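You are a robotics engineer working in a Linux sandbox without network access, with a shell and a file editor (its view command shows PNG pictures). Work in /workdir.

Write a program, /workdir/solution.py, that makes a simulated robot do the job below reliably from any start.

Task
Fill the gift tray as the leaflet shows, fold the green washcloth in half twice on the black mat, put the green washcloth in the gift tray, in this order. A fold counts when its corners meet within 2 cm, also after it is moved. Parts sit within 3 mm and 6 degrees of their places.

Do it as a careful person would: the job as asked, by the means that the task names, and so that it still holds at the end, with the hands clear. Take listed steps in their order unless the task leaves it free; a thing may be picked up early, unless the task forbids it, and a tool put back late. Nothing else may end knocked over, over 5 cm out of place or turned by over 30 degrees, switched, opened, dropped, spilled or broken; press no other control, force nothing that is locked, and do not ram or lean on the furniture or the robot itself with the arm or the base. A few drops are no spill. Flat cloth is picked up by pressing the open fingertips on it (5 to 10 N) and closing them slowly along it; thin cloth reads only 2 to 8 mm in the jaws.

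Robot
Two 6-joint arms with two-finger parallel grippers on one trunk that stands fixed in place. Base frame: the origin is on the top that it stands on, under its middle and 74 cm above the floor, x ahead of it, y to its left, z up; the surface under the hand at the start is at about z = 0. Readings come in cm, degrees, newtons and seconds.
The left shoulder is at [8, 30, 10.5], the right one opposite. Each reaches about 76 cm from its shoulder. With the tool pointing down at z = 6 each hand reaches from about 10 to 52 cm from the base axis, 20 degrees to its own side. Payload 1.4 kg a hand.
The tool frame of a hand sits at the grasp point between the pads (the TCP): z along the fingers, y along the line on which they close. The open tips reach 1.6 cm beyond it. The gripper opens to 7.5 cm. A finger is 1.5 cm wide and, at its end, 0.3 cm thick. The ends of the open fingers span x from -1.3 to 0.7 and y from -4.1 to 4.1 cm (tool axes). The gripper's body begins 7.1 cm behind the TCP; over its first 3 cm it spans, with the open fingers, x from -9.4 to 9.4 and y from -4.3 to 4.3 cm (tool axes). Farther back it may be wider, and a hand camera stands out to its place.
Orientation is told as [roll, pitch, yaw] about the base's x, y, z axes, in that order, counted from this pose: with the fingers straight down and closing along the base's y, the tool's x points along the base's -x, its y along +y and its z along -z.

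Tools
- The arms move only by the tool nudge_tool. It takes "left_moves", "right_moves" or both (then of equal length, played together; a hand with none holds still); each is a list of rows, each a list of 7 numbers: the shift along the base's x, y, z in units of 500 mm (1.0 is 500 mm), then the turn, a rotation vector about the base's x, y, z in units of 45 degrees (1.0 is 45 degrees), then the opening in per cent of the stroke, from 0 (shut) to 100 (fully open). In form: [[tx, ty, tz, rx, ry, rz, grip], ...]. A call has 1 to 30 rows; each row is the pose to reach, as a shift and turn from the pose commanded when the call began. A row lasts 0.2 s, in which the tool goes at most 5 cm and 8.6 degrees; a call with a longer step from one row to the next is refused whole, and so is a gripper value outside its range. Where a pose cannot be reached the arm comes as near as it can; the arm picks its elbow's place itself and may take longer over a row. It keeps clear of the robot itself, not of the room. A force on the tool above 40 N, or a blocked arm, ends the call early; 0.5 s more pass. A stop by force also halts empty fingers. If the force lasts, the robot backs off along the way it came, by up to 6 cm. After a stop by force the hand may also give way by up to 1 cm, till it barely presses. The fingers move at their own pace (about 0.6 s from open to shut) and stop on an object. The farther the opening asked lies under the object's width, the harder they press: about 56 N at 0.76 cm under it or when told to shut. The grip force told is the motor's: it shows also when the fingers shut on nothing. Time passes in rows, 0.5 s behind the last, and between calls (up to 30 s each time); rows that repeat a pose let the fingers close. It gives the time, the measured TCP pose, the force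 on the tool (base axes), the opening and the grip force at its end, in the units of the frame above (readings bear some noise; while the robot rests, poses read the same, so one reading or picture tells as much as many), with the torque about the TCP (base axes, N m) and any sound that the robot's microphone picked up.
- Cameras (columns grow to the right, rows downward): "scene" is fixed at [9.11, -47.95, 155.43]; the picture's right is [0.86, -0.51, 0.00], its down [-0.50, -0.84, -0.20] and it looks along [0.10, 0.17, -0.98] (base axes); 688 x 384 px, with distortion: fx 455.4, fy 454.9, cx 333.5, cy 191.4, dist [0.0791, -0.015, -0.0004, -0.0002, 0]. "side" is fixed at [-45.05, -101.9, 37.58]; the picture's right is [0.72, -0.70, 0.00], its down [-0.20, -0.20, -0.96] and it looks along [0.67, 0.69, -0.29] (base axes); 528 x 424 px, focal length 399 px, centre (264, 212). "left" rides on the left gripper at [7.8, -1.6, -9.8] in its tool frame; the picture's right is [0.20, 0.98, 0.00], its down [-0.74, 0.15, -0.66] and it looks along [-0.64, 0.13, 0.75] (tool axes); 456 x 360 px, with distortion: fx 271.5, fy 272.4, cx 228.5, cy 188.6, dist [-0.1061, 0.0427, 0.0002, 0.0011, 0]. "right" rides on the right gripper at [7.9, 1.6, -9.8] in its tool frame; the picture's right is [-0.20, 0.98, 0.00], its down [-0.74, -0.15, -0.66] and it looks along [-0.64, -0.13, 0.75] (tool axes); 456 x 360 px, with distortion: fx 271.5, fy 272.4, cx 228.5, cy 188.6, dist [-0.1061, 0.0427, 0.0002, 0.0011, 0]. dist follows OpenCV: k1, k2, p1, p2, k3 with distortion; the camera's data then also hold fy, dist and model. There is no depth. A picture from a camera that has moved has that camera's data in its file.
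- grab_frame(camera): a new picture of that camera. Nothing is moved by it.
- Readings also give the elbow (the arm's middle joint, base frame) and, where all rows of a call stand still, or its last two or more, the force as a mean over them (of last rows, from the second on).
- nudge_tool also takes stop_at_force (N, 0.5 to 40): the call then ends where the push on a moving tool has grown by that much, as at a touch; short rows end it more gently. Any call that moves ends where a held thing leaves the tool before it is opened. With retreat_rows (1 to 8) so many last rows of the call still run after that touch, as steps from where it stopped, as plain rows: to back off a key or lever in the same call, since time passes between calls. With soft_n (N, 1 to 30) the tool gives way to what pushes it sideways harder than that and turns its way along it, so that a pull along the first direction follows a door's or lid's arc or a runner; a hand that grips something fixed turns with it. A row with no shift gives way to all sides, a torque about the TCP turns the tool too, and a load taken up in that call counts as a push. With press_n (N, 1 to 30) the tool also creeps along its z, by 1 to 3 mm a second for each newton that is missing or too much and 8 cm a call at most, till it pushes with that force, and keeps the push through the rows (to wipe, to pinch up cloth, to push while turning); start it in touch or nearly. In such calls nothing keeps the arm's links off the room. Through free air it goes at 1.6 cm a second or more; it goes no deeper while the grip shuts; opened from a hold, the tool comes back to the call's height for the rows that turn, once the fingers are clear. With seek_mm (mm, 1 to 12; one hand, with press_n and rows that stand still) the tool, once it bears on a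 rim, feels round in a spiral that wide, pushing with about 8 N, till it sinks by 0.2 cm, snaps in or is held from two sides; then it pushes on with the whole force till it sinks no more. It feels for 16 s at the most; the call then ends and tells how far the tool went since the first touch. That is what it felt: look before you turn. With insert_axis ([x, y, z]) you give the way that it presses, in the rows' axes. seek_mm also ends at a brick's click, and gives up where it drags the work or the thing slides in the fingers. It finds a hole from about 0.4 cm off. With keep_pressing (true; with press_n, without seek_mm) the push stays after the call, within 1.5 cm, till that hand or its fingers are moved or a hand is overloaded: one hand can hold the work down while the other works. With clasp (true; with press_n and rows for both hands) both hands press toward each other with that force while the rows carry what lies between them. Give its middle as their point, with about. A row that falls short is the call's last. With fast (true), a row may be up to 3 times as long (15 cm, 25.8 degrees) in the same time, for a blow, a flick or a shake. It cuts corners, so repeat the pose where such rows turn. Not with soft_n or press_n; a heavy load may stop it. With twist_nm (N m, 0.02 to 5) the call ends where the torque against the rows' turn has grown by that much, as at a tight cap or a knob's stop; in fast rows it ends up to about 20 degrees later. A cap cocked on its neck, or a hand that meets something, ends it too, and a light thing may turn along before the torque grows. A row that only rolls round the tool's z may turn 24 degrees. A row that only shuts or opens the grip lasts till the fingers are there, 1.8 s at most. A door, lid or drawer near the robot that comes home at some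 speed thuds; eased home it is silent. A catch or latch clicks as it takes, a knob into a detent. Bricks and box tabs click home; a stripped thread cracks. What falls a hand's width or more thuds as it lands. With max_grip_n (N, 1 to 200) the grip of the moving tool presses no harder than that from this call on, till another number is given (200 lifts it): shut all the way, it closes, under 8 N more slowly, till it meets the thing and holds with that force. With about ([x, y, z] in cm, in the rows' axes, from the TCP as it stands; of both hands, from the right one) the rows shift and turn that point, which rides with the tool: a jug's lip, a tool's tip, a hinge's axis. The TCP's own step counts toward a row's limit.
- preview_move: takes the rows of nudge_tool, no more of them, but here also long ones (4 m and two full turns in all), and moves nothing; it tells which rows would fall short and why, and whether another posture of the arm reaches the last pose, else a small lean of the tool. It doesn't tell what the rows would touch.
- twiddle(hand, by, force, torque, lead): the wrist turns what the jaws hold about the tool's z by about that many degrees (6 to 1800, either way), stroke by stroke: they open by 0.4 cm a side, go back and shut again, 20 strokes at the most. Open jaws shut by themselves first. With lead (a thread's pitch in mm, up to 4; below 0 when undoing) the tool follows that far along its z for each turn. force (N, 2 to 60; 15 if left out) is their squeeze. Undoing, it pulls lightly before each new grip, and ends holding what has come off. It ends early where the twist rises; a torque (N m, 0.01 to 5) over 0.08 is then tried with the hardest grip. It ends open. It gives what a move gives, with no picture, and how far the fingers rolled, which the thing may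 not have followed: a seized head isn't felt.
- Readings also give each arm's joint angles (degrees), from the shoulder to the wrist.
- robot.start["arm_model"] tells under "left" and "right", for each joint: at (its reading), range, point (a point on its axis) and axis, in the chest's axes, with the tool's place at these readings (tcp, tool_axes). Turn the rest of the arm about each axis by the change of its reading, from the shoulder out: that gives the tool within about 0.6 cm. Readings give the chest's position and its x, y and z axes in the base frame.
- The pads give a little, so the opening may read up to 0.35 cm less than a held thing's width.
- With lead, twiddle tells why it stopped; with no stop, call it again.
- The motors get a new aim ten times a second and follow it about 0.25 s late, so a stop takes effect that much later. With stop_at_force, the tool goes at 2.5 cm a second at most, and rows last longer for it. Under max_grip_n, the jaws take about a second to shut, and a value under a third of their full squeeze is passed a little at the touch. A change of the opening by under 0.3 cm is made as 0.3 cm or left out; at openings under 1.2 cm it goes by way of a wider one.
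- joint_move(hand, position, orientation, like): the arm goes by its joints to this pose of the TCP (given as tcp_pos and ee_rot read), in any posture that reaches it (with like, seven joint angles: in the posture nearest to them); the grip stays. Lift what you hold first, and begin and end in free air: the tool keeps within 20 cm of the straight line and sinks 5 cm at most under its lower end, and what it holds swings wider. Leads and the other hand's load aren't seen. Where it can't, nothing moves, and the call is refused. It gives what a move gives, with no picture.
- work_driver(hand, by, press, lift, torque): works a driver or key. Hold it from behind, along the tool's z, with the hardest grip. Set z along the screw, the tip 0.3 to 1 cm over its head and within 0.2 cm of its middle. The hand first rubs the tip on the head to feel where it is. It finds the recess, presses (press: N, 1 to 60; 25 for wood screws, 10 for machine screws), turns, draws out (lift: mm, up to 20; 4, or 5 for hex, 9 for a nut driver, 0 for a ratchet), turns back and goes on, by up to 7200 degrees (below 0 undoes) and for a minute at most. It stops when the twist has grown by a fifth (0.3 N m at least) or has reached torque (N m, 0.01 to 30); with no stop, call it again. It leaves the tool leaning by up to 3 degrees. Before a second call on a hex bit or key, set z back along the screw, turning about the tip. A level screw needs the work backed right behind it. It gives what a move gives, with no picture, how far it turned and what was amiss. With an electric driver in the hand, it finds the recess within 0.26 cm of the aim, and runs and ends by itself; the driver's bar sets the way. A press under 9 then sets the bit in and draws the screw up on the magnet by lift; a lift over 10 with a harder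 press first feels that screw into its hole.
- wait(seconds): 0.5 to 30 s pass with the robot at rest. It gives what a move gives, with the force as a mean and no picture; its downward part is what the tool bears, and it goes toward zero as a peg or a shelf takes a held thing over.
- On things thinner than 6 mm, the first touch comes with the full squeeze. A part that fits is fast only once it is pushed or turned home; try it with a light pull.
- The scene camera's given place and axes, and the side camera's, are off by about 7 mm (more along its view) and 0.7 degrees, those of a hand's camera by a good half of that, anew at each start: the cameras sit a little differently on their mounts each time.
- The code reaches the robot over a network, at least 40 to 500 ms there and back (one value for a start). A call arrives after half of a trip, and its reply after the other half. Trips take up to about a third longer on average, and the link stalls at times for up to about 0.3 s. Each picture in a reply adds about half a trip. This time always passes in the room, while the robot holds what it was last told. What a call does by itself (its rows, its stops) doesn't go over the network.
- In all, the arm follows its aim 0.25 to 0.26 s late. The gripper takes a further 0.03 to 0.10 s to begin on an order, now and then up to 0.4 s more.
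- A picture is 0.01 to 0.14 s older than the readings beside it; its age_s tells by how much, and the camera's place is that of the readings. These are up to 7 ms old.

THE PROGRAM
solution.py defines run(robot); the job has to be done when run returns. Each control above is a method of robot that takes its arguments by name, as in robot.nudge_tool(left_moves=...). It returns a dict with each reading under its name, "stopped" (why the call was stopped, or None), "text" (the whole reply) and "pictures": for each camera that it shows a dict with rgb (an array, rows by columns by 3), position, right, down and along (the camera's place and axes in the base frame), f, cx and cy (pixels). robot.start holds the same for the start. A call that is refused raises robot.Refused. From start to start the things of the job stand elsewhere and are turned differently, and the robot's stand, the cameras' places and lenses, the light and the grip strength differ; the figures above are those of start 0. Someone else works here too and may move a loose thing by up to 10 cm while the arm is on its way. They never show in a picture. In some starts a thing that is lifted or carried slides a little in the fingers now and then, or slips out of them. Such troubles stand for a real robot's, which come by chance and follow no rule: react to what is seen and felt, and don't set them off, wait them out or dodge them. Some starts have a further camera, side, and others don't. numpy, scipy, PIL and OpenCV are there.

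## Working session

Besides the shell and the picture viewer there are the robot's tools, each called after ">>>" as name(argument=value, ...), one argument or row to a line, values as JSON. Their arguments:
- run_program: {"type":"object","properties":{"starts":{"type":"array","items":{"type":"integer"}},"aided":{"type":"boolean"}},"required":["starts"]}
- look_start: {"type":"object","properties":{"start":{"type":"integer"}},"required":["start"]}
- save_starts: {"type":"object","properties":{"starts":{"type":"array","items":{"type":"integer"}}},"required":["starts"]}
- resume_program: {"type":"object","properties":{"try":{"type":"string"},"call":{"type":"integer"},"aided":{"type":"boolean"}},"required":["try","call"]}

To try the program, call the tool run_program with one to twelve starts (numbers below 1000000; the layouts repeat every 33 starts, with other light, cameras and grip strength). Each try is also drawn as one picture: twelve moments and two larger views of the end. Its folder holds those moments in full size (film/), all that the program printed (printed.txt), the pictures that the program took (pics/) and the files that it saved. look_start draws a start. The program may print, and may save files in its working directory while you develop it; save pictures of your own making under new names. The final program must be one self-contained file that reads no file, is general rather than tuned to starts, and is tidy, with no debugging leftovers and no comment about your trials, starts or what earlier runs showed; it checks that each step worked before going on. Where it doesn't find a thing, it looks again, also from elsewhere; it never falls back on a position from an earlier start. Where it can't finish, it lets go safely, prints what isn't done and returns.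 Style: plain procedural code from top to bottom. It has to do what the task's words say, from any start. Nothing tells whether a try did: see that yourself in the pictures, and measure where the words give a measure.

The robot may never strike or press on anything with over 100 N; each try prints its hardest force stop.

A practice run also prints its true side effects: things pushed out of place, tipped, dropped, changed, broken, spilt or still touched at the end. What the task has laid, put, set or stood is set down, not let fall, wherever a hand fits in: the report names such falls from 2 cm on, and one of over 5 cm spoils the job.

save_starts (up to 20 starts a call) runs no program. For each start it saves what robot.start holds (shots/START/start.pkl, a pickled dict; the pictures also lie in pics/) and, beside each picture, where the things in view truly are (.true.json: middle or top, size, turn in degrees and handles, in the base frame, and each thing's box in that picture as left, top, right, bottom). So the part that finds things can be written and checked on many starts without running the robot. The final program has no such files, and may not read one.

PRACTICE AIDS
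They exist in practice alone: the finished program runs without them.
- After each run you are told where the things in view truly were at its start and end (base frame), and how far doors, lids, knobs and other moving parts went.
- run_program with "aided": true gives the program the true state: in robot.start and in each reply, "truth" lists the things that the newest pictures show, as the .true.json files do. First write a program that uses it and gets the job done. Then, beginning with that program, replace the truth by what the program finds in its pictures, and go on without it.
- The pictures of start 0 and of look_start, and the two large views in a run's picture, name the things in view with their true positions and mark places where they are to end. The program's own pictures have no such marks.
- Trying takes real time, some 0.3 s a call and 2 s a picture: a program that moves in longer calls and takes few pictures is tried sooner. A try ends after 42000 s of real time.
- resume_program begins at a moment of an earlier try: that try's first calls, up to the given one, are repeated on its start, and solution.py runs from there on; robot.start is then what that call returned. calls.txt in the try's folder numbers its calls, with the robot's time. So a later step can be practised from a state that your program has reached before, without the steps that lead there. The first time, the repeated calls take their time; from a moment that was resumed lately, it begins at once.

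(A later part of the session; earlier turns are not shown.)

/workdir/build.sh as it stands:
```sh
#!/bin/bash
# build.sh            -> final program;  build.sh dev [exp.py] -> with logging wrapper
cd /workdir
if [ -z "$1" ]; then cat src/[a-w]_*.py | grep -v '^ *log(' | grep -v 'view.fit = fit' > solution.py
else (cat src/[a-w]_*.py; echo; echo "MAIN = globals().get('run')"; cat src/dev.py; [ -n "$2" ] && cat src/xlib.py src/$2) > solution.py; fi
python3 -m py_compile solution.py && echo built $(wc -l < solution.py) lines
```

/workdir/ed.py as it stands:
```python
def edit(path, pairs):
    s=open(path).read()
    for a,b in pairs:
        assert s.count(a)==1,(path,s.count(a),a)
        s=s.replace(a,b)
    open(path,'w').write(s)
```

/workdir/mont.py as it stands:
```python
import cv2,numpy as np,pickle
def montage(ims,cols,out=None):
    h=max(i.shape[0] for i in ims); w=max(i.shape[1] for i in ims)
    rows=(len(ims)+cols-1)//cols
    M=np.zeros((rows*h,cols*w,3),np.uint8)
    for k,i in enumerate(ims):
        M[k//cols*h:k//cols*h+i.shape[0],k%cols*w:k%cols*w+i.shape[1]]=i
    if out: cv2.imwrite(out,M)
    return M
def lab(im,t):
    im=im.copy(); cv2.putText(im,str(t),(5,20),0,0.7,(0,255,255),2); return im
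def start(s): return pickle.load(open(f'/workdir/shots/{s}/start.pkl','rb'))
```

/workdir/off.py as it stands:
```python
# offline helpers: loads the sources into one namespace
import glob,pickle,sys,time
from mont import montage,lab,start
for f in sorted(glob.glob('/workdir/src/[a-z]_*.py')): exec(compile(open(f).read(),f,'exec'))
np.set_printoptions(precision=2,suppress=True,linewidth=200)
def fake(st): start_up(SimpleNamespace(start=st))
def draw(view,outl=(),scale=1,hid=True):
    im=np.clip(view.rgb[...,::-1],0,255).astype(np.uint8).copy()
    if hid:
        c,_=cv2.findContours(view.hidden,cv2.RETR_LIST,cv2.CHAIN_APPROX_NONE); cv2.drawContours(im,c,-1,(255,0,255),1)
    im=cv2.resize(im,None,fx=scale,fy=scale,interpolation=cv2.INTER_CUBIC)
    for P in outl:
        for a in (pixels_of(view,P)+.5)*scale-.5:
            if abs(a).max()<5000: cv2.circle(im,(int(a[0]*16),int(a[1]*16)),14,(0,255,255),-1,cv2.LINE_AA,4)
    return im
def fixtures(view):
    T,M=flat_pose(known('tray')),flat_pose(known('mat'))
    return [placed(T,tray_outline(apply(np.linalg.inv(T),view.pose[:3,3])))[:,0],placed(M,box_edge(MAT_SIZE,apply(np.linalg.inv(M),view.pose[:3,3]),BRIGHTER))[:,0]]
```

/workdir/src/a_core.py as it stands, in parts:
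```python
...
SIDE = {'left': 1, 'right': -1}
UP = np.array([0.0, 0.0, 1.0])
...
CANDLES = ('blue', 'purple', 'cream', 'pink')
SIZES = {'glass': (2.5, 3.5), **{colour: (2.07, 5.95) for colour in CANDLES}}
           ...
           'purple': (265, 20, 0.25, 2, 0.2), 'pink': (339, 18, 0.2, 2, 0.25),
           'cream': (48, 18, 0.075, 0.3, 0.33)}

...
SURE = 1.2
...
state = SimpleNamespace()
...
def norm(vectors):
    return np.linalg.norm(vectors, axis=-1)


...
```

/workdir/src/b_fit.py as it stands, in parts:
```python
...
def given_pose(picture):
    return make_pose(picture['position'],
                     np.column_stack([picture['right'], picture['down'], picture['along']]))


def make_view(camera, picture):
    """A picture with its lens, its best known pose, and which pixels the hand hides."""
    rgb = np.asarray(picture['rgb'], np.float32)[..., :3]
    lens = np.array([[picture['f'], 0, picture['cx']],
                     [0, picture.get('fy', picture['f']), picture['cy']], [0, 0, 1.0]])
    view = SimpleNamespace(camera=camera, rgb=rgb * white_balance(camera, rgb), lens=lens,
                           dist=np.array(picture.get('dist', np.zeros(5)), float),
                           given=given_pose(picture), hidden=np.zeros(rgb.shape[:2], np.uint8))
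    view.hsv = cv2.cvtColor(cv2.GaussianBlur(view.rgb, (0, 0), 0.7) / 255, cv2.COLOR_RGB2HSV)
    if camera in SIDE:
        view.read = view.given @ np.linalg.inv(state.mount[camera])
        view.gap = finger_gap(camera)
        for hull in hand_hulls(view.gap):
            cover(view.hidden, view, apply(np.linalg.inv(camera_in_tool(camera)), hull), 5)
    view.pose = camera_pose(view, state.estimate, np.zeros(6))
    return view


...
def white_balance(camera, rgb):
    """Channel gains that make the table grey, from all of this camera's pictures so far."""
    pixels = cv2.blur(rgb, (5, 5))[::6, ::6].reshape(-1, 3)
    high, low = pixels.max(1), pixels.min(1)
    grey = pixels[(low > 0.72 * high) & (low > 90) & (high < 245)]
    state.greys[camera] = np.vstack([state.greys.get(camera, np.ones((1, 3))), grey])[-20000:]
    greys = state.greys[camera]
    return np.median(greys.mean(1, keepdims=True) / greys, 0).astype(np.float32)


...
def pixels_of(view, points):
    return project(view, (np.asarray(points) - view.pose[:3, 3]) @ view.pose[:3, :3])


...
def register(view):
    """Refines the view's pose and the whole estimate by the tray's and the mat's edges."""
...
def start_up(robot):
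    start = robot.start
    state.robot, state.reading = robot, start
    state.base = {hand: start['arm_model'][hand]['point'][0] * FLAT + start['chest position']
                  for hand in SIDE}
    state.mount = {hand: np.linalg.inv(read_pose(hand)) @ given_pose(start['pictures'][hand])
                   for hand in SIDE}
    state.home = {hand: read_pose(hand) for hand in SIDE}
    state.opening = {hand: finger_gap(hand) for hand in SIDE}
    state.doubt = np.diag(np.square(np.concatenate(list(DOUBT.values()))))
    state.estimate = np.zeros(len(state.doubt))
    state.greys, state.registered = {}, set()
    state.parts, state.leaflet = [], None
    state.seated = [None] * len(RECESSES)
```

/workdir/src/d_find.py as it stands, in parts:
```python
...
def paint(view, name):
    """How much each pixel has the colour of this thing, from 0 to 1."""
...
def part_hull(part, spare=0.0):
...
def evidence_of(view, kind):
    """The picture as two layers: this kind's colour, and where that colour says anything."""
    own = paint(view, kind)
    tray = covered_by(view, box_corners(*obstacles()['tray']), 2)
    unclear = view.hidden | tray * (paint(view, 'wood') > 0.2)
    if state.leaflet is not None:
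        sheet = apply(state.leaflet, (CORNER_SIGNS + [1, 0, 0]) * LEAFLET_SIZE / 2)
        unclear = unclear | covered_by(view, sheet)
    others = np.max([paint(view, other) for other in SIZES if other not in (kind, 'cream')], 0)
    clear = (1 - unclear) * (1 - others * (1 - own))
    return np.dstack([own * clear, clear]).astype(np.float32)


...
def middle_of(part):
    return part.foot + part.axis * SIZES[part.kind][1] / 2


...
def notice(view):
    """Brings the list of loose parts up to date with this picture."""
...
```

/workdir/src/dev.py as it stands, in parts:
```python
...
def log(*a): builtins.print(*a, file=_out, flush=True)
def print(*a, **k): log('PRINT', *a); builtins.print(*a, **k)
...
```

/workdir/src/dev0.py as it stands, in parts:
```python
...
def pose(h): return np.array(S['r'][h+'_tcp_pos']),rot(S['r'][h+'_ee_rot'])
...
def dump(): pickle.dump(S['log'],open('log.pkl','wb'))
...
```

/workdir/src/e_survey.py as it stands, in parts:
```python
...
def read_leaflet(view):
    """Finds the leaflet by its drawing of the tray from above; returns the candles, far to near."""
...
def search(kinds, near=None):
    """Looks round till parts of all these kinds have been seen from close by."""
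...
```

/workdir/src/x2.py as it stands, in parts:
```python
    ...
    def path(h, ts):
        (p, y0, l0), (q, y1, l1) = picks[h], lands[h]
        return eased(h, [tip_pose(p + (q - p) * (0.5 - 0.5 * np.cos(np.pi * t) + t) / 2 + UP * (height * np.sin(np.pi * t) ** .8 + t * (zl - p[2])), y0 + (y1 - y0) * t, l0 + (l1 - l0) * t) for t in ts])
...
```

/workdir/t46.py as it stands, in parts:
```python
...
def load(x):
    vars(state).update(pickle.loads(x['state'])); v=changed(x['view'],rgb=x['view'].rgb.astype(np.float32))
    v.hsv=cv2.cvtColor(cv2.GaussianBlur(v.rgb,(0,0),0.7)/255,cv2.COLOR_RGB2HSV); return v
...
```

```bash
cd /workdir
cat > t84.py <<'E'
# colour statistics of the start pictures, per camera
from off import *
import json,os,re
S={}
for d in sorted(glob.glob('runs/*_start*'))+sorted(glob.glob('shots/*')):
    s=int(re.search(r'(\d+)$',d.split('_resume')[0]).group(1)) if re.search(r'(\d+)$',d) else None
    if s is not None and os.path.exists(d+'/pics/000_scene.png') and (s not in S or d.startswith('shots')): S[s]=d+'/pics'
pickle.dump(S,open('startpics.pkl','wb'))
print(len(S))
rows=[]
for s,d in S.items():
    for cam in ('scene','right','left'):
        if not os.path.exists(f'{d}/000_{cam}.png'): continue
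        rgb=cv2.imread(f'{d}/000_{cam}.png')[...,::-1].astype(np.float32)
        p=cv2.blur(rgb,(5,5))[::4,::4].reshape(-1,3)+1; l=np.log(p)
        warm,green=l[:,0]-l[:,2],l[:,1]-(l[:,0]+l[:,2])/2
        ok=(abs(warm)<0.65)&(abs(green)<0.15)&(p.min(1)>70)
        un=ok&(p.max(1)<246)
        noise=np.median(abs(rgb-cv2.GaussianBlur(rgb,(0,0),1.5)))
        rows.append((s,cam,np.median(warm[un]),np.median(green[un]),np.median(p[ok].mean(1)),1-un.sum()/ok.sum(),ok.mean(),noise))
pickle.dump(rows,open('casts.pkl','wb'))
for cam in ('scene','right','left'):
    R=[r for r in rows if r[1]==cam]; print(cam,len(R))
    for k,n in ((2,'warm'),(3,'green'),(4,'bright'),(5,'clipped'),(6,'share'),(7,'noise')):
        R.sort(key=lambda r:r[k]); print('  ',n,' '.join('%d:%.2f'%(r[0],r[k]) for r in R[:5]),'| med %.2f |'%R[len(R)//2][k],' '.join('%d:%.2f'%(r[0],r[k]) for r in R[-5:]))
E
python3 t84.py
```

```text
226
scene 226
   warm 2049:-0.18 308:-0.10 38:-0.08 2047:-0.08 2029:-0.06 | med 0.06 | 85:0.18 24:0.20 48:0.22 120:0.23 217:0.33
   green 19:-0.02 402:-0.02 2074:-0.02 2031:-0.02 2047:-0.02 | med 0.01 | 2009:0.04 123:0.04 5:0.04 2027:0.04 277:0.04
   bright 2049:106.37 21:132.38 24:132.99 2080:134.27 2092:134.54 | med 167.45 | 407:204.91 6:211.35 85:212.61 308:213.12 2081:233.55
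   clipped 2049:0.00 21:0.00 24:0.00 2080:0.00 2092:0.00 | med 0.00 | 189:0.30 308:0.30 6:0.34 85:0.39 2081:0.46
   share 74:0.48 2098:0.48 2087:0.49 2054:0.49 2096:0.49 | med 0.63 | 116:0.78 2014:0.79 2047:0.79 11:0.79 40:0.85
   noise 5:0.77 2028:0.77 2099:0.77 19:0.78 2094:0.78 | med 1.22 | 2019:2.06 32:2.07 2014:2.19 2051:2.19 2057:2.25
right 226
   warm 35:-0.27 12:-0.14 29:-0.12 2028:-0.11 2023:-0.10 | med 0.06 | 2027:0.19 2068:0.20 2016:0.21 2021:0.22 408:0.40
   green 408:-0.05 55:-0.02 2047:-0.02 39:-0.02 11:-0.02 | med 0.01 | 35:0.04 41:0.04 2007:0.05 49:0.05 2021:0.06
   bright 51:124.32 2028:134.93 2049:135.95 2055:140.93 2047:142.19 | med 179.22 | 61:233.99 401:237.39 2021:240.63 73:244.67 28:244.82
   clipped 51:0.00 2028:0.00 2049:0.00 2047:0.00 2012:0.00 | med 0.02 | 2026:0.47 401:0.53 28:0.55 73:0.67 2021:0.73
   share 75:0.36 2094:0.36 2022:0.36 120:0.37 201:0.37 | med 0.70 | 28:0.77 2053:0.78 61:0.79 401:0.80 73:0.82
   noise 28:0.54 73:0.55 242:0.57 2059:0.58 55:0.59 | med 0.96 | 15:1.78 113:1.80 2073:1.81 34:1.85 2034:1.91
left 226
   warm 56:-0.02 43:-0.02 72:-0.02 2090:-0.00 2039:-0.00 | med 0.11 | 8:0.23 2006:0.23 2094:0.23 2038:0.24 24:0.26
   green 8:-0.01 2089:-0.01 308:-0.01 21:-0.01 39:-0.01 | med 0.01 | 277:0.04 24:0.04 5:0.04 23:0.05 2099:0.05
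   bright 24:131.11 2044:136.83 404:143.34 30:143.81 2068:144.21 | med 174.74 | 2011:217.08 117:221.89 2097:236.78 407:247.65 9:255.03
   clipped 24:0.00 2044:0.00 404:0.00 30:0.00 2068:0.00 | med 0.00 | 26:0.15 2032:0.19 2097:0.51 9:0.57 407:0.70
   share 24:0.31 2098:0.33 112:0.33 277:0.33 156:0.34 | med 0.67 | 26:0.76 407:0.77 117:0.79 61:0.79 9:0.92
   noise 56:0.52 407:0.52 2096:0.53 113:0.54 39:0.54 | med 0.97 | 116:1.70 156:1.72 2045:1.73 2059:1.74 85:1.93
```

```bash
cd /workdir; cat ed.py; cat > e1.py <<'E'
from ed import edit
edit('src/b_fit.py',[
('''    view = SimpleNamespace(camera=camera, rgb=rgb * white_balance(camera, rgb), lens=lens,
                           dist=np.array(picture.get('dist', np.zeros(5)), float),
                           given=given_pose(picture), hidden=np.zeros(rgb.shape[:2], np.uint8))
    view.hsv = cv2.cvtColor(cv2.GaussianBlur(view.rgb, (0, 0), 0.7) / 255, cv2.COLOR_RGB2HSV)
''','''    gains = white_balance(camera, rgb)
    view = SimpleNamespace(camera=camera, rgb=rgb * gains, lens=lens,
                           dist=np.array(picture.get('dist', np.zeros(5)), float),
                           given=given_pose(picture), hidden=np.zeros(rgb.shape[:2], np.uint8))
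    glare_kept_white = np.minimum(cv2.GaussianBlur(view.rgb, (0, 0), 0.7) / 255, gains.min())
    view.hsv = cv2.cvtColor(glare_kept_white, cv2.COLOR_RGB2HSV)
'''),
('''    high, low = pixels.max(1), pixels.min(1)
    grey = pixels[(low > 0.72 * high) & (low > 90) & (high < 245)]
    state.greys[camera] = np.vstack([state.greys.get(camera, np.ones((1, 3))), grey])[-20000:]
    greys = state.greys[camera]
    return np.median(greys.mean(1, keepdims=True) / greys, 0).astype(np.float32)
''','''    pixels = pixels[(pixels.min(1) > 90) & (pixels.max(1) < 245)]
    earlier = gains = state.gains.get(camera, np.ones((1, 3), np.float32))
    for least in (0.62, 0.72, 0.72):
        balanced = pixels * np.median(gains, 0)
        grey = pixels[balanced.min(1) > least * balanced.max(1)]
        gains = np.vstack([earlier, grey.mean(1, keepdims=True) / grey])[-20000:]
    state.gains[camera] = gains
    return np.median(gains, 0)
'''),
('state.greys, state.registered','state.gains, state.registered')])
edit('src/dev.py',[("'greys'","'gains'")])
E
python3 e1.py
cat > t85.py <<'E'
# white balance only: old vs new on real picture series and on artificial casts
import glob,pickle,cv2,numpy as np,sys
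from types import SimpleNamespace
def ns(folder):
    n={}; exec(''.join(open(f).read() for f in sorted(glob.glob(folder+'/[a-w]_*.py'))),n); return n
O,N=ns('src_bak_v2'),ns('src')
sets=pickle.load(open('picsets.pkl','rb')); SP=pickle.load(open('startpics.pkl','rb'))
def series(n,ims,cam):
    n['state'].greys={}; n['state'].gains={}
    return np.array([n['white_balance'](cam,im) for im in ims])
def warm(g): return np.log(g[...,2]/g[...,0])
rd=lambda f:cv2.imread(f)[...,::-1].astype(np.float32)
res={}
for s,fs in list(sets.items()):
    ims=[rd(f) for f in fs[:12]]
    o,n=series(O,ims,'right'),series(N,ims,'right')
    res.setdefault('real',[]).append((abs(warm(o)-warm(n))[4:].max(),s))
    if s%3: continue
    for want in (-0.5,-0.35,0.45,0.6):
        d=want-warm(n[-1]); k=np.exp([d/2,0,-d/2]).astype(np.float32)
        m=series(N,[np.clip(im*k,0,255) for im in ims],'right')
        res.setdefault(want,[]).append((abs(warm(m)[4:]-want).max(),s))
for cam in('scene','left'):
    for s,d in SP.items():
        im=rd(f'{d}/000_{cam}.png'); o,n=series(O,[im],cam),series(N,[im],cam)
        res.setdefault(cam,[]).append((abs(warm(o)-warm(n)).max(),s))
        for want in (-0.4,0.5):
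            dd=want-warm(n[-1]); k=np.exp([dd/2,0,-dd/2]).astype(np.float32)
            res.setdefault((cam,want),[]).append((abs(warm(series(N,[np.clip(im*k,0,255)],cam))-want).max(),s))
for k,v in res.items():
    v.sort(); print(k,'med %.3f'%v[len(v)//2][0],' '.join('%d:%.2f'%(s,e) for e,s in v[-7:]))
E
time python3 t85.py
```

```text
def edit(path, pairs):
    s=open(path).read()
    for a,b in pairs:
        assert s.count(a)==1,(path,s.count(a),a)
        s=s.replace(a,b)
    open(path,'w').write(s)
real med 0.000 23:0.00 407:0.00 73:0.00 203:0.00 35:0.00 60:0.01 408:0.21
-0.5 med 0.041 60:0.07 9:0.62 201:0.63 54:0.64 21:0.64 114:0.67 405:0.69
-0.35 med 0.024 189:0.04 15:0.04 27:0.04 405:0.05 75:0.05 60:0.05 102:0.05
0.45 med 0.020 42:0.04 27:0.04 15:0.04 405:0.04 48:0.05 75:0.05 102:0.05
0.6 med 0.033 45:0.69 33:0.70 18:0.71 66:0.72 117:0.74 0:0.75 408:0.76
scene med 0.001 8:0.00 112:0.01 2076:0.01 2029:0.01 2047:0.02 79:0.02 217:0.02
('scene', -0.4) med 0.011 67:0.05 2025:0.05 2084:0.05 2036:0.06 2081:0.06 2037:0.06 189:0.08
('scene', 0.5) med 0.005 2014:0.20 2047:0.20 2097:0.22 90:0.22 11:0.23 116:0.23 2037:0.25
left med 0.000 321:0.00 60:0.00 2032:0.00 114:0.00 90:0.00 407:0.00 46:0.00
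('left', -0.4) med 0.002 41:0.02 9:0.02 400:0.03 407:0.03 11:0.04 117:0.04 2011:0.05
('left', 0.5) med 0.003 79:0.04 2032:0.04 400:0.04 11:0.05 117:0.06 2011:0.06 62:0.08
real	0m42.451s
user	0m41.136s
sys	0m0.772s
```

```bash
cd /workdir; ls runs/019_start*/log.pkl runs/022_start*/log.pkl | tr '\n' ' '; python3 - <<'E'
import pickle,collections
L=pickle.load(open('/workdir/'+__import__('glob').glob('runs/022_start*/log.pkl')[0],'rb'))
print(collections.Counter(e['who'] for e in L if e['kind']=='pic'))
e=[e for e in L if e['kind']=='pic'][8]
print(e.keys(), e['state'].keys(), e['truth'][:3])
E
```

```text
runs/019_start45/log.pkl runs/019_start59/log.pkl runs/019_start62/log.pkl runs/019_start66/log.pkl runs/019_start67/log.pkl runs/019_start68/log.pkl runs/019_start70/log.pkl runs/019_start71/log.pkl runs/019_start72/log.pkl runs/019_start73/log.pkl runs/019_start74/log.pkl runs/019_start75/log.pkl runs/022_start112/log.pkl runs/022_start118/log.pkl runs/022_start123/log.pkl runs/022_start145/log.pkl runs/022_start151/log.pkl runs/022_start156/log.pkl runs/022_start178/log.pkl runs/022_start184/log.pkl runs/022_start189/log.pkl runs/022_start79/log.pkl runs/022_start85/log.pkl runs/022_start90/log.pkl Counter({'see_held<bring<set_down': 32, 'look_from<look_down_on<find_corner': 20, 'look_from<search<fill_tray': 8, 'close_in<take<seat': 8, 'see_held<take<seat': 8, 'shows_at<set_down<seat': 8, 'dev_look<close_on<take_cloth': 6, 'hover<take_cloth<first_fold': 4, 'look_from<study_tray<fill_tray': 3, 'look_from<look_down_on<hover': 2, 'dev_look<spread_out<take_cloth': 2, 'fold_over<first_fold<run': 2, 'dev_look<fold_over<first_fold': 2, 'dev_look<lay_in_bay<put_in_tray': 2, 'hover<take_cloth<second_fold': 1, 'fold_over<second_fold<run': 1, 'dev_look<fold_over<second_fold':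 1, 'hover<take_cloth<put_in_tray': 1, 'dev_look<spread_out<lay_in_bay': 1})
dict_keys(['kind', 'n', 'cam', 'tag', 'who', 'pic', 'truth', 'r', 'state']) dict_keys(['base', 'mount', 'home', 'opening', 'doubt', 'estimate', 'registered', 'parts', 'leaflet', 'seated']) [{'name': 'votive glass', 'centre': [11.4, -13.8, 1.8], 'size': [5.0, 5.0, 3.6], 'yaw': 115.0, 'tilt': 0, 'foot_top_z': [0.0, 3.6]}, {'name': 'pink votive candle', 'centre': [21.2, -30.0, 3.4], 'size': [4.2, 4.2, 6.7], 'yaw': 126.0, 'tilt': 0, 'foot_top_z': [0.0, 6.7]}, {'name': 'votive glass', 'centre': [27.4, -20.6, 1.8], 'size': [5.0, 5.0, 3.6], 'yaw': 86.0, 'tilt': 0, 'foot_top_z': [0.0, 3.6]}]
```

```bash
cd /workdir; cat > t86.py <<'E'
# detection under artificial casts / exposure, from logged runs.  usage: t86.py folder run...
import glob,pickle,cv2,numpy as np,sys,copy,collections
from types import SimpleNamespace
cv2.setNumThreads(1)
def log(*a): pass
exec(''.join(open(f).read() for f in sorted(glob.glob(sys.argv[1]+'/[a-w]_*.py'))))
CASES={'orig':(None,None),'warm':(0.45,190),'warmhot':(0.42,225),'cool':(-0.33,185),'coolhot':(-0.3,235),'dark':(0.06,110),'hot':(0.1,265)}
T=collections.defaultdict(collections.Counter)
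for run in sys.argv[2:]:
    L=pickle.load(open(f'runs/{run}/log.pkl','rb')); pics=[e for e in L if e['kind']=='pic' and not e['who'].startswith('dev')]
    base={}
    for cam in SIDE:
        p=np.vstack([cv2.blur(np.asarray(e['pic']['rgb'],np.float32)[...,:3],(5,5))[::8,::8].reshape(-1,3) for e in pics if e['cam']==cam][:14]+[np.asarray(L[0]['start']['pictures'][cam]['rgb'],np.float32)[::8,::8,:3].reshape(-1,3)])
        g=p[(p.min(1)>.72*p.max(1))&(p.min(1)>90)]; base[cam]=np.median(np.log(g[:,0]/g[:,2])),np.median(g.mean(1))
    ref={}
    for case,(w,b) in CASES.items():
        state.greys,state.gains={},{}
        def tint(cam,pic):
            if w is None: return pic
            d=w-base[cam][0]; k=np.exp([d/2,0,-d/2])*b/base[cam][1]
            return {**pic,'rgb':np.clip(np.asarray(pic['rgb'],np.float32)[...,:3]*k,0,255).round()}
        for cam in SIDE: white_balance(cam,np.asarray(tint(cam,L[0]['start']['pictures'][cam])['rgb'],np.float32)[...,:3])
        order=None
        for e in pics:
            vars(state).update(copy.deepcopy(e['state'])); state.reading=e['r']
            v=make_view(e['cam'],tint(e['cam'],e['pic'])); who=e['who']; c=T[case]
            if 'study_tray' in who:
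                if register(v) and not order: order=read_leaflet(v); c['leaflet']+=order==list(CANDLES)
            elif 'search' in who or who.startswith('close_in'):
                register(v); state.parts=[p for p in state.parts if not p.loose]; notice(v)
                truth=[(t['name'].split()[0].replace('votive','glass'),np.array(t['centre'])) for t in e['truth'] if 'votive' in t['name']]
                for p in state.parts:
                    if p.loose and p.blur<SURE:
                        ok=any(k==p.kind and norm((x-middle_of(p))[:2])<2.5 for k,x in truth)
                        c[p.kind if ok and not p.fallen else 'FALSE '+p.kind]+=1
            elif 'find_corner' in who:
                c['reg']+=register(v); m=paint(v,'cloth')*(1-v.hidden)>.5
                if case=='orig': ref[e['n']]=m
                c['clothdiff']+=(m^ref[e['n']]).sum()/ref[e['n']].sum()>.03
for case,c in T.items(): print('%-8s'%case,' '.join(f'{k}={int(c[k])}' for k in ['leaflet',*SIZES,'reg','clothdiff']+[k for k in c if 'FALSE' in k]))
E
R="019_start45 019_start59 019_start62 019_start66 019_start67 019_start68"
(OMP_NUM_THREADS=1 python3 t86.py src_bak_v2 $R > o1.txt 2>&1 &) ; time OMP_NUM_THREADS=1 python3 t86.py src $R > o2.txt 2>&1; sleep 15; echo OLD; cat o1.txt; echo NEW; cat o2.txt
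```

```text
Still running in the background as job /tmp/bash_jobs.1000/6d7b07aa6d79 (pid 17452).
```

```bash
cd /workdir; echo OLD; cat o1.txt; echo NEW; cat o2.txt
```

```text
OLD
orig     leaflet=6 glass=83 blue=24 purple=21 cream=30 pink=25 reg=96 clothdiff=0 FALSE purple=2
warm     leaflet=1 glass=19 blue=15 purple=1 cream=1 pink=16 reg=96 clothdiff=64
warmhot  leaflet=0 glass=57 blue=17 purple=0 cream=0 pink=14 reg=96 clothdiff=55 FALSE pink=1
cool     leaflet=6 glass=83 blue=24 purple=21 cream=28 pink=25 reg=96 clothdiff=0 FALSE purple=2
coolhot  leaflet=6 glass=78 blue=22 purple=20 cream=16 pink=21 reg=96 clothdiff=0 FALSE purple=2
dark     leaflet=6 glass=83 blue=24 purple=19 cream=19 pink=23 reg=96 clothdiff=0 FALSE pink=1 FALSE purple=1
hot      leaflet=6 glass=83 blue=23 purple=21 cream=13 pink=21 reg=96 clothdiff=2 FALSE purple=2
NEW
orig     leaflet=6 glass=83 blue=24 purple=21 cream=30 pink=25 reg=96 clothdiff=0 FALSE purple=2
warm     leaflet=6 glass=83 blue=23 purple=21 cream=25 pink=24 reg=96 clothdiff=0 FALSE purple=2
warmhot  leaflet=6 glass=83 blue=23 purple=21 cream=13 pink=21 reg=95 clothdiff=1 FALSE purple=2
cool     leaflet=6 glass=83 blue=24 purple=21 cream=27 pink=25 reg=96 clothdiff=0 FALSE purple=2
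coolhot  leaflet=6 glass=83 blue=23 purple=21 cream=11 pink=23 reg=96 clothdiff=0 FALSE purple=2
dark     leaflet=6 glass=83 blue=24 purple=19 cream=19 pink=23 reg=96 clothdiff=0 FALSE purple=1
hot      leaflet=6 glass=83 blue=23 purple=21 cream=12 pink=21 reg=96 clothdiff=2 FALSE purple=2
```

```bash
cd /workdir; cat > t87.py <<'E'
# cream candle in real pictures of extreme starts: crop + paint
from off import *
import json
L=pickle.load(open('layouts.pkl','rb')); sets=pickle.load(open('picsets.pkl','rb'))
fake(start(0)); tiles=[]
for s in map(int,sys.argv[1:]):
    state.gains={}; foot=np.array([[x,y,0] for k,x,y in L[s%33] if k=='cream'][0]); got=[]
    for f in sets[s][:22]:
        j=json.load(open(f[:-3]+'json')); j['rgb']=cv2.imread(f)[...,::-1]
        v=make_view('right',j); px=pixels_of(v,foot+3*UP); d=norm(v.pose[:3,3]-foot)
        if 40<px[0]<416 and 40<px[1]<320 and not v.hidden[int(px[1]),int(px[0])] and d<38:
            a=cv2.getRectSubPix(np.clip(v.rgb[...,::-1],0,255).astype(np.uint8),(150,150),tuple(map(float,px)))
            b=cv2.getRectSubPix((paint(v,'cream')*255).astype(np.uint8),(150,150),tuple(map(float,px)))
            got.append((d,np.hstack([lab(a,s),np.dstack([b]*3)])))
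    got.sort(key=lambda g:g[0]); tiles+=([g[1] for g in got]+[np.zeros((150,300,3),np.uint8)]*4)[:4]
montage(tiles,4,'v/a.png')
E
python3 t87.py 408 60 401 73 28 61 51
```

```text
(no output)
```

View /workdir/v/a.png

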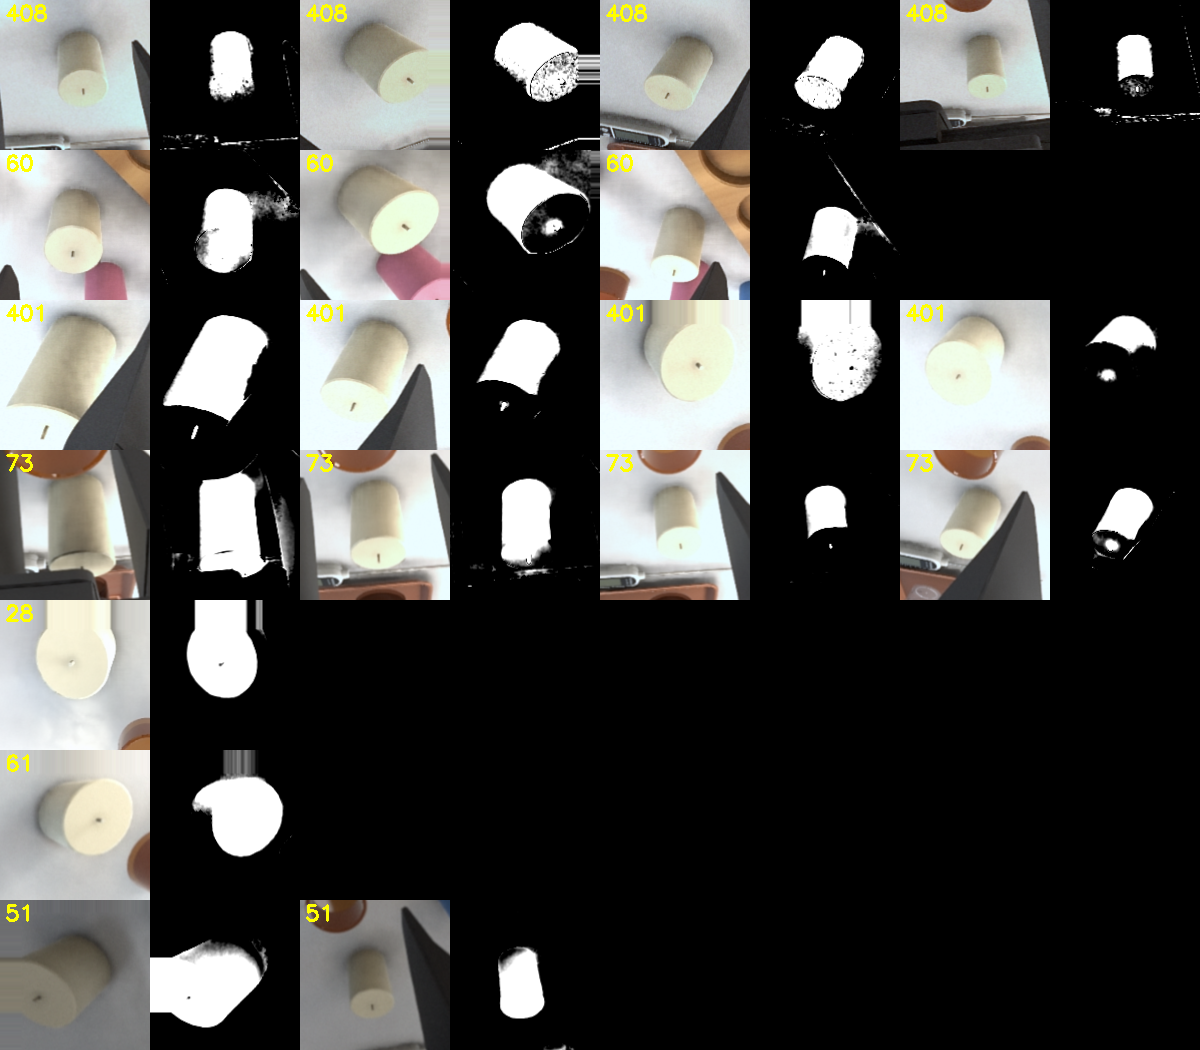

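```bash
cd /workdir; rm -rf src_try; cp -r src src_try; cat > e1.py <<'E'
from ed import edit
edit('src_try/b_fit.py',[
('''    glare_kept_white = np.minimum(cv2.GaussianBlur(view.rgb, (0, 0), 0.7) / 255, gains.min())
    view.hsv = cv2.cvtColor(glare_kept_white, cv2.COLOR_RGB2HSV)
''','''    soft = cv2.GaussianBlur(view.rgb, (0, 0), 0.7) / 255
    view.glare = (soft > 0.97 * gains).any(-1)
    view.hsv = cv2.cvtColor(np.minimum(soft, gains.min()), cv2.COLOR_RGB2HSV)
''')])
edit('src_try/d_find.py',[
('''    clear = (1 - unclear) * (1 - others * (1 - own))
''','''    clear = (1 - unclear) * (1 - np.maximum(others, 0.7 * view.glare) * (1 - own))
''')])
edit('src_try/a_core.py',[("(48, 18, 0.075, 0.3, 0.33)","(48, 18, 0.075, 0.3, 0.26)")])
E
python3 e1.py
sed -e "s/^CASES=.*/CASES={'orig':(None,None),'warmhot':(0.42,225),'dark':(0.06,110),'hot':(0.1,265)}/" -e "s/elif 'find_corner' in who:/elif 0:/" -e "s/if 'study_tray' in who:/if 0:/" t86.py > t88.py
sed -i "s/c\[p.kind if ok and not p.fallen else 'FALSE '+p.kind\]+=1/c[p.kind if ok and not p.fallen else 'FALSE '+p.kind+run[9:]+'#%d'%e['n']]+=1; c['FALSE no '+run[9:]]+=0; seen[case].add((run,p.kind))/; s/^T=collections/seen=collections.defaultdict(set); T=collections/" t88.py
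echo "print({k:sum(x[1]=='cream' for x in v) for k,v in seen.items()})" >> t88.py; sed -i "s/ c\['FALSE no '+run\[9:\]\]+=0;//" t88.py
R="019_start45 019_start59 019_start62 019_start66 019_start67 019_start68"
(OMP_NUM_THREADS=1 timeout 560 python3 t88.py src $R > o1.txt 2>&1 &) ; time OMP_NUM_THREADS=1 timeout 560 python3 t88.py src_try $R > o2.txt 2>&1; sleep 10; echo SRC; cat o1.txt; echo TRY; cat o2.txt
```

```text
SRC
orig     leaflet=0 glass=83 blue=24 purple=21 cream=30 pink=25 reg=0 clothdiff=0 FALSE purple45#126=1 FALSE purple67#14=1
warmhot  leaflet=0 glass=83 blue=23 purple=21 cream=13 pink=21 reg=0 clothdiff=0 FALSE purple45#126=1 FALSE purple67#14=1
dark     leaflet=0 glass=83 blue=24 purple=19 cream=19 pink=23 reg=0 clothdiff=0 FALSE purple67#14=1
hot      leaflet=0 glass=83 blue=23 purple=21 cream=12 pink=21 reg=0 clothdiff=0 FALSE purple45#126=1 FALSE purple67#14=1
{'orig': 6, 'warmhot': 6, 'dark': 5, 'hot': 6}
TRY
orig     leaflet=0 glass=83 blue=24 purple=21 cream=30 pink=25 reg=0 clothdiff=0 FALSE purple45#126=1 FALSE purple67#14=1
warmhot  leaflet=0 glass=83 blue=23 purple=21 cream=26 pink=23 reg=0 clothdiff=0 FALSE purple45#126=1 FALSE purple67#14=1
dark     leaflet=0 glass=83 blue=24 purple=19 cream=30 pink=23 reg=0 clothdiff=0 FALSE purple67#14=1
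hot      leaflet=0 glass=83 blue=23 purple=21 cream=22 pink=23 reg=0 clothdiff=0 FALSE purple45#126=1 FALSE purple67#14=1
{'orig': 6, 'warmhot': 6, 'dark': 6, 'hot': 6}
real	6m25.877s
user	6m10.993s
sys	0m4.238s
```

```bash
cd /workdir; cp src_try/*.py src/; rm -rf src_try; cat > t89.py <<'E'
from off import *
import copy
def log(*a): pass
ims=[]
for run,n in (('019_start45',126),('019_start67',14)):
    L=pickle.load(open(f'runs/{run}/log.pkl','rb')); state.gains={}
    for e in L:
        if e['kind']=='pic' and e['n']<=n:
            vars(state).update(copy.deepcopy(e['state'])); state.reading=e['r']; v=make_view(e['cam'],e['pic']); last=e
    register(v); state.parts=[p for p in state.parts if not p.loose]; notice(v)
    P=[p for p in state.parts if p.kind=='purple']
    print(run,last['who'],[(p.foot,p.blur,p.fallen,p.share) for p in P],[t['centre'] for t in last['truth'] if 'purple' in t['name']])
    ims.append(draw(v,[part_hull(p) for p in P]))
montage(ims,2,'v/a.png')
E
python3 t89.py
```

```text
019_start45 close_in<take<seat [(array([ 58.32, -50.53,   0.  ]), np.float64(0.82133100081897), False, np.float64(0.9222222222222223)), (array([ 54.83, -52.42,   0.  ]), np.float64(0.9153300985670442), False, np.float64(0.9111111111111111))] [[57.1, -51.0, 3.4]]
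019_start67 look_from<search<fill_tray [(array([ 23.65, -73.54,   2.27]), np.float64(0.7641575413988694), True, np.float64(0.7321428571428571))] [[21.5, -70.1, 3.4]]
```

View /workdir/v/a.png

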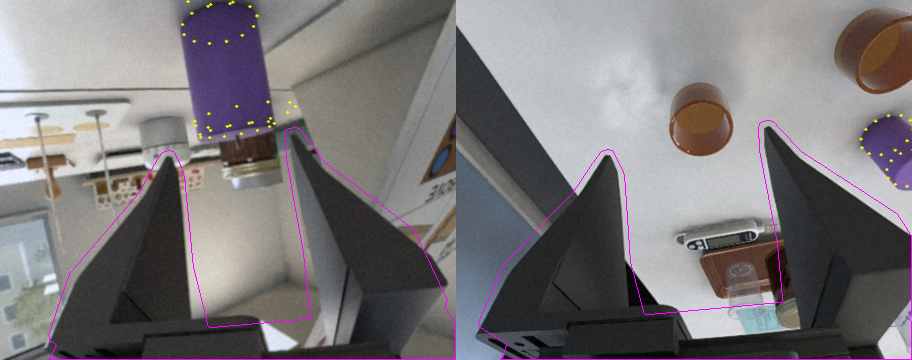

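```bash
cd /workdir; ./build.sh && python3 lint.py && cp solution.py final_v3.py && ./build.sh dev x9.py && wc -l solution.py final_v3.py; diff final_v2.py final_v3.py
```

```text
built 2100 lines
unused ['run']
long [] trail []
spacing []
built 2196 lines
  2196 solution.py
  2100 final_v3.py
  4296 total
93c93
<            'cream': (48, 18, 0.075, 0.3, 0.33)}
---
>            'cream': (48, 18, 0.075, 0.3, 0.26)}
293c293,294
<     view = SimpleNamespace(camera=camera, rgb=rgb * white_balance(camera, rgb), lens=lens,
---
>     gains = white_balance(camera, rgb)
>     view = SimpleNamespace(camera=camera, rgb=rgb * gains, lens=lens,
296c297,299
<     view.hsv = cv2.cvtColor(cv2.GaussianBlur(view.rgb, (0, 0), 0.7) / 255, cv2.COLOR_RGB2HSV)
---
>     soft = cv2.GaussianBlur(view.rgb, (0, 0), 0.7) / 255
>     view.glare = (soft > 0.97 * gains).any(-1)
>     view.hsv = cv2.cvtColor(np.minimum(soft, gains.min()), cv2.COLOR_RGB2HSV)
313,317c316,323
<     high, low = pixels.max(1), pixels.min(1)
<     grey = pixels[(low > 0.72 * high) & (low > 90) & (high < 245)]
<     state.greys[camera] = np.vstack([state.greys.get(camera, np.ones((1, 3))), grey])[-20000:]
<     greys = state.greys[camera]
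<     return np.median(greys.mean(1, keepdims=True) / greys, 0).astype(np.float32)
---
>     pixels = pixels[(pixels.min(1) > 90) & (pixels.max(1) < 245)]
>     earlier = gains = state.gains.get(camera, np.ones((1, 3), np.float32))
>     for least in (0.62, 0.72, 0.72):
>         balanced = pixels * np.median(gains, 0)
>         grey = pixels[balanced.min(1) > least * balanced.max(1)]
>         gains = np.vstack([earlier, grey.mean(1, keepdims=True) / grey])[-20000:]
>     state.gains[camera] = gains
>     return np.median(gains, 0)
617c623
<     state.greys, state.registered = {}, set()
---
>     state.gains, state.registered = {}, set()
943c949
<     clear = (1 - unclear) * (1 - others * (1 - own))
---
>     clear = (1 - unclear) * (1 - np.maximum(others, 0.7 * view.glare) * (1 - own))
```

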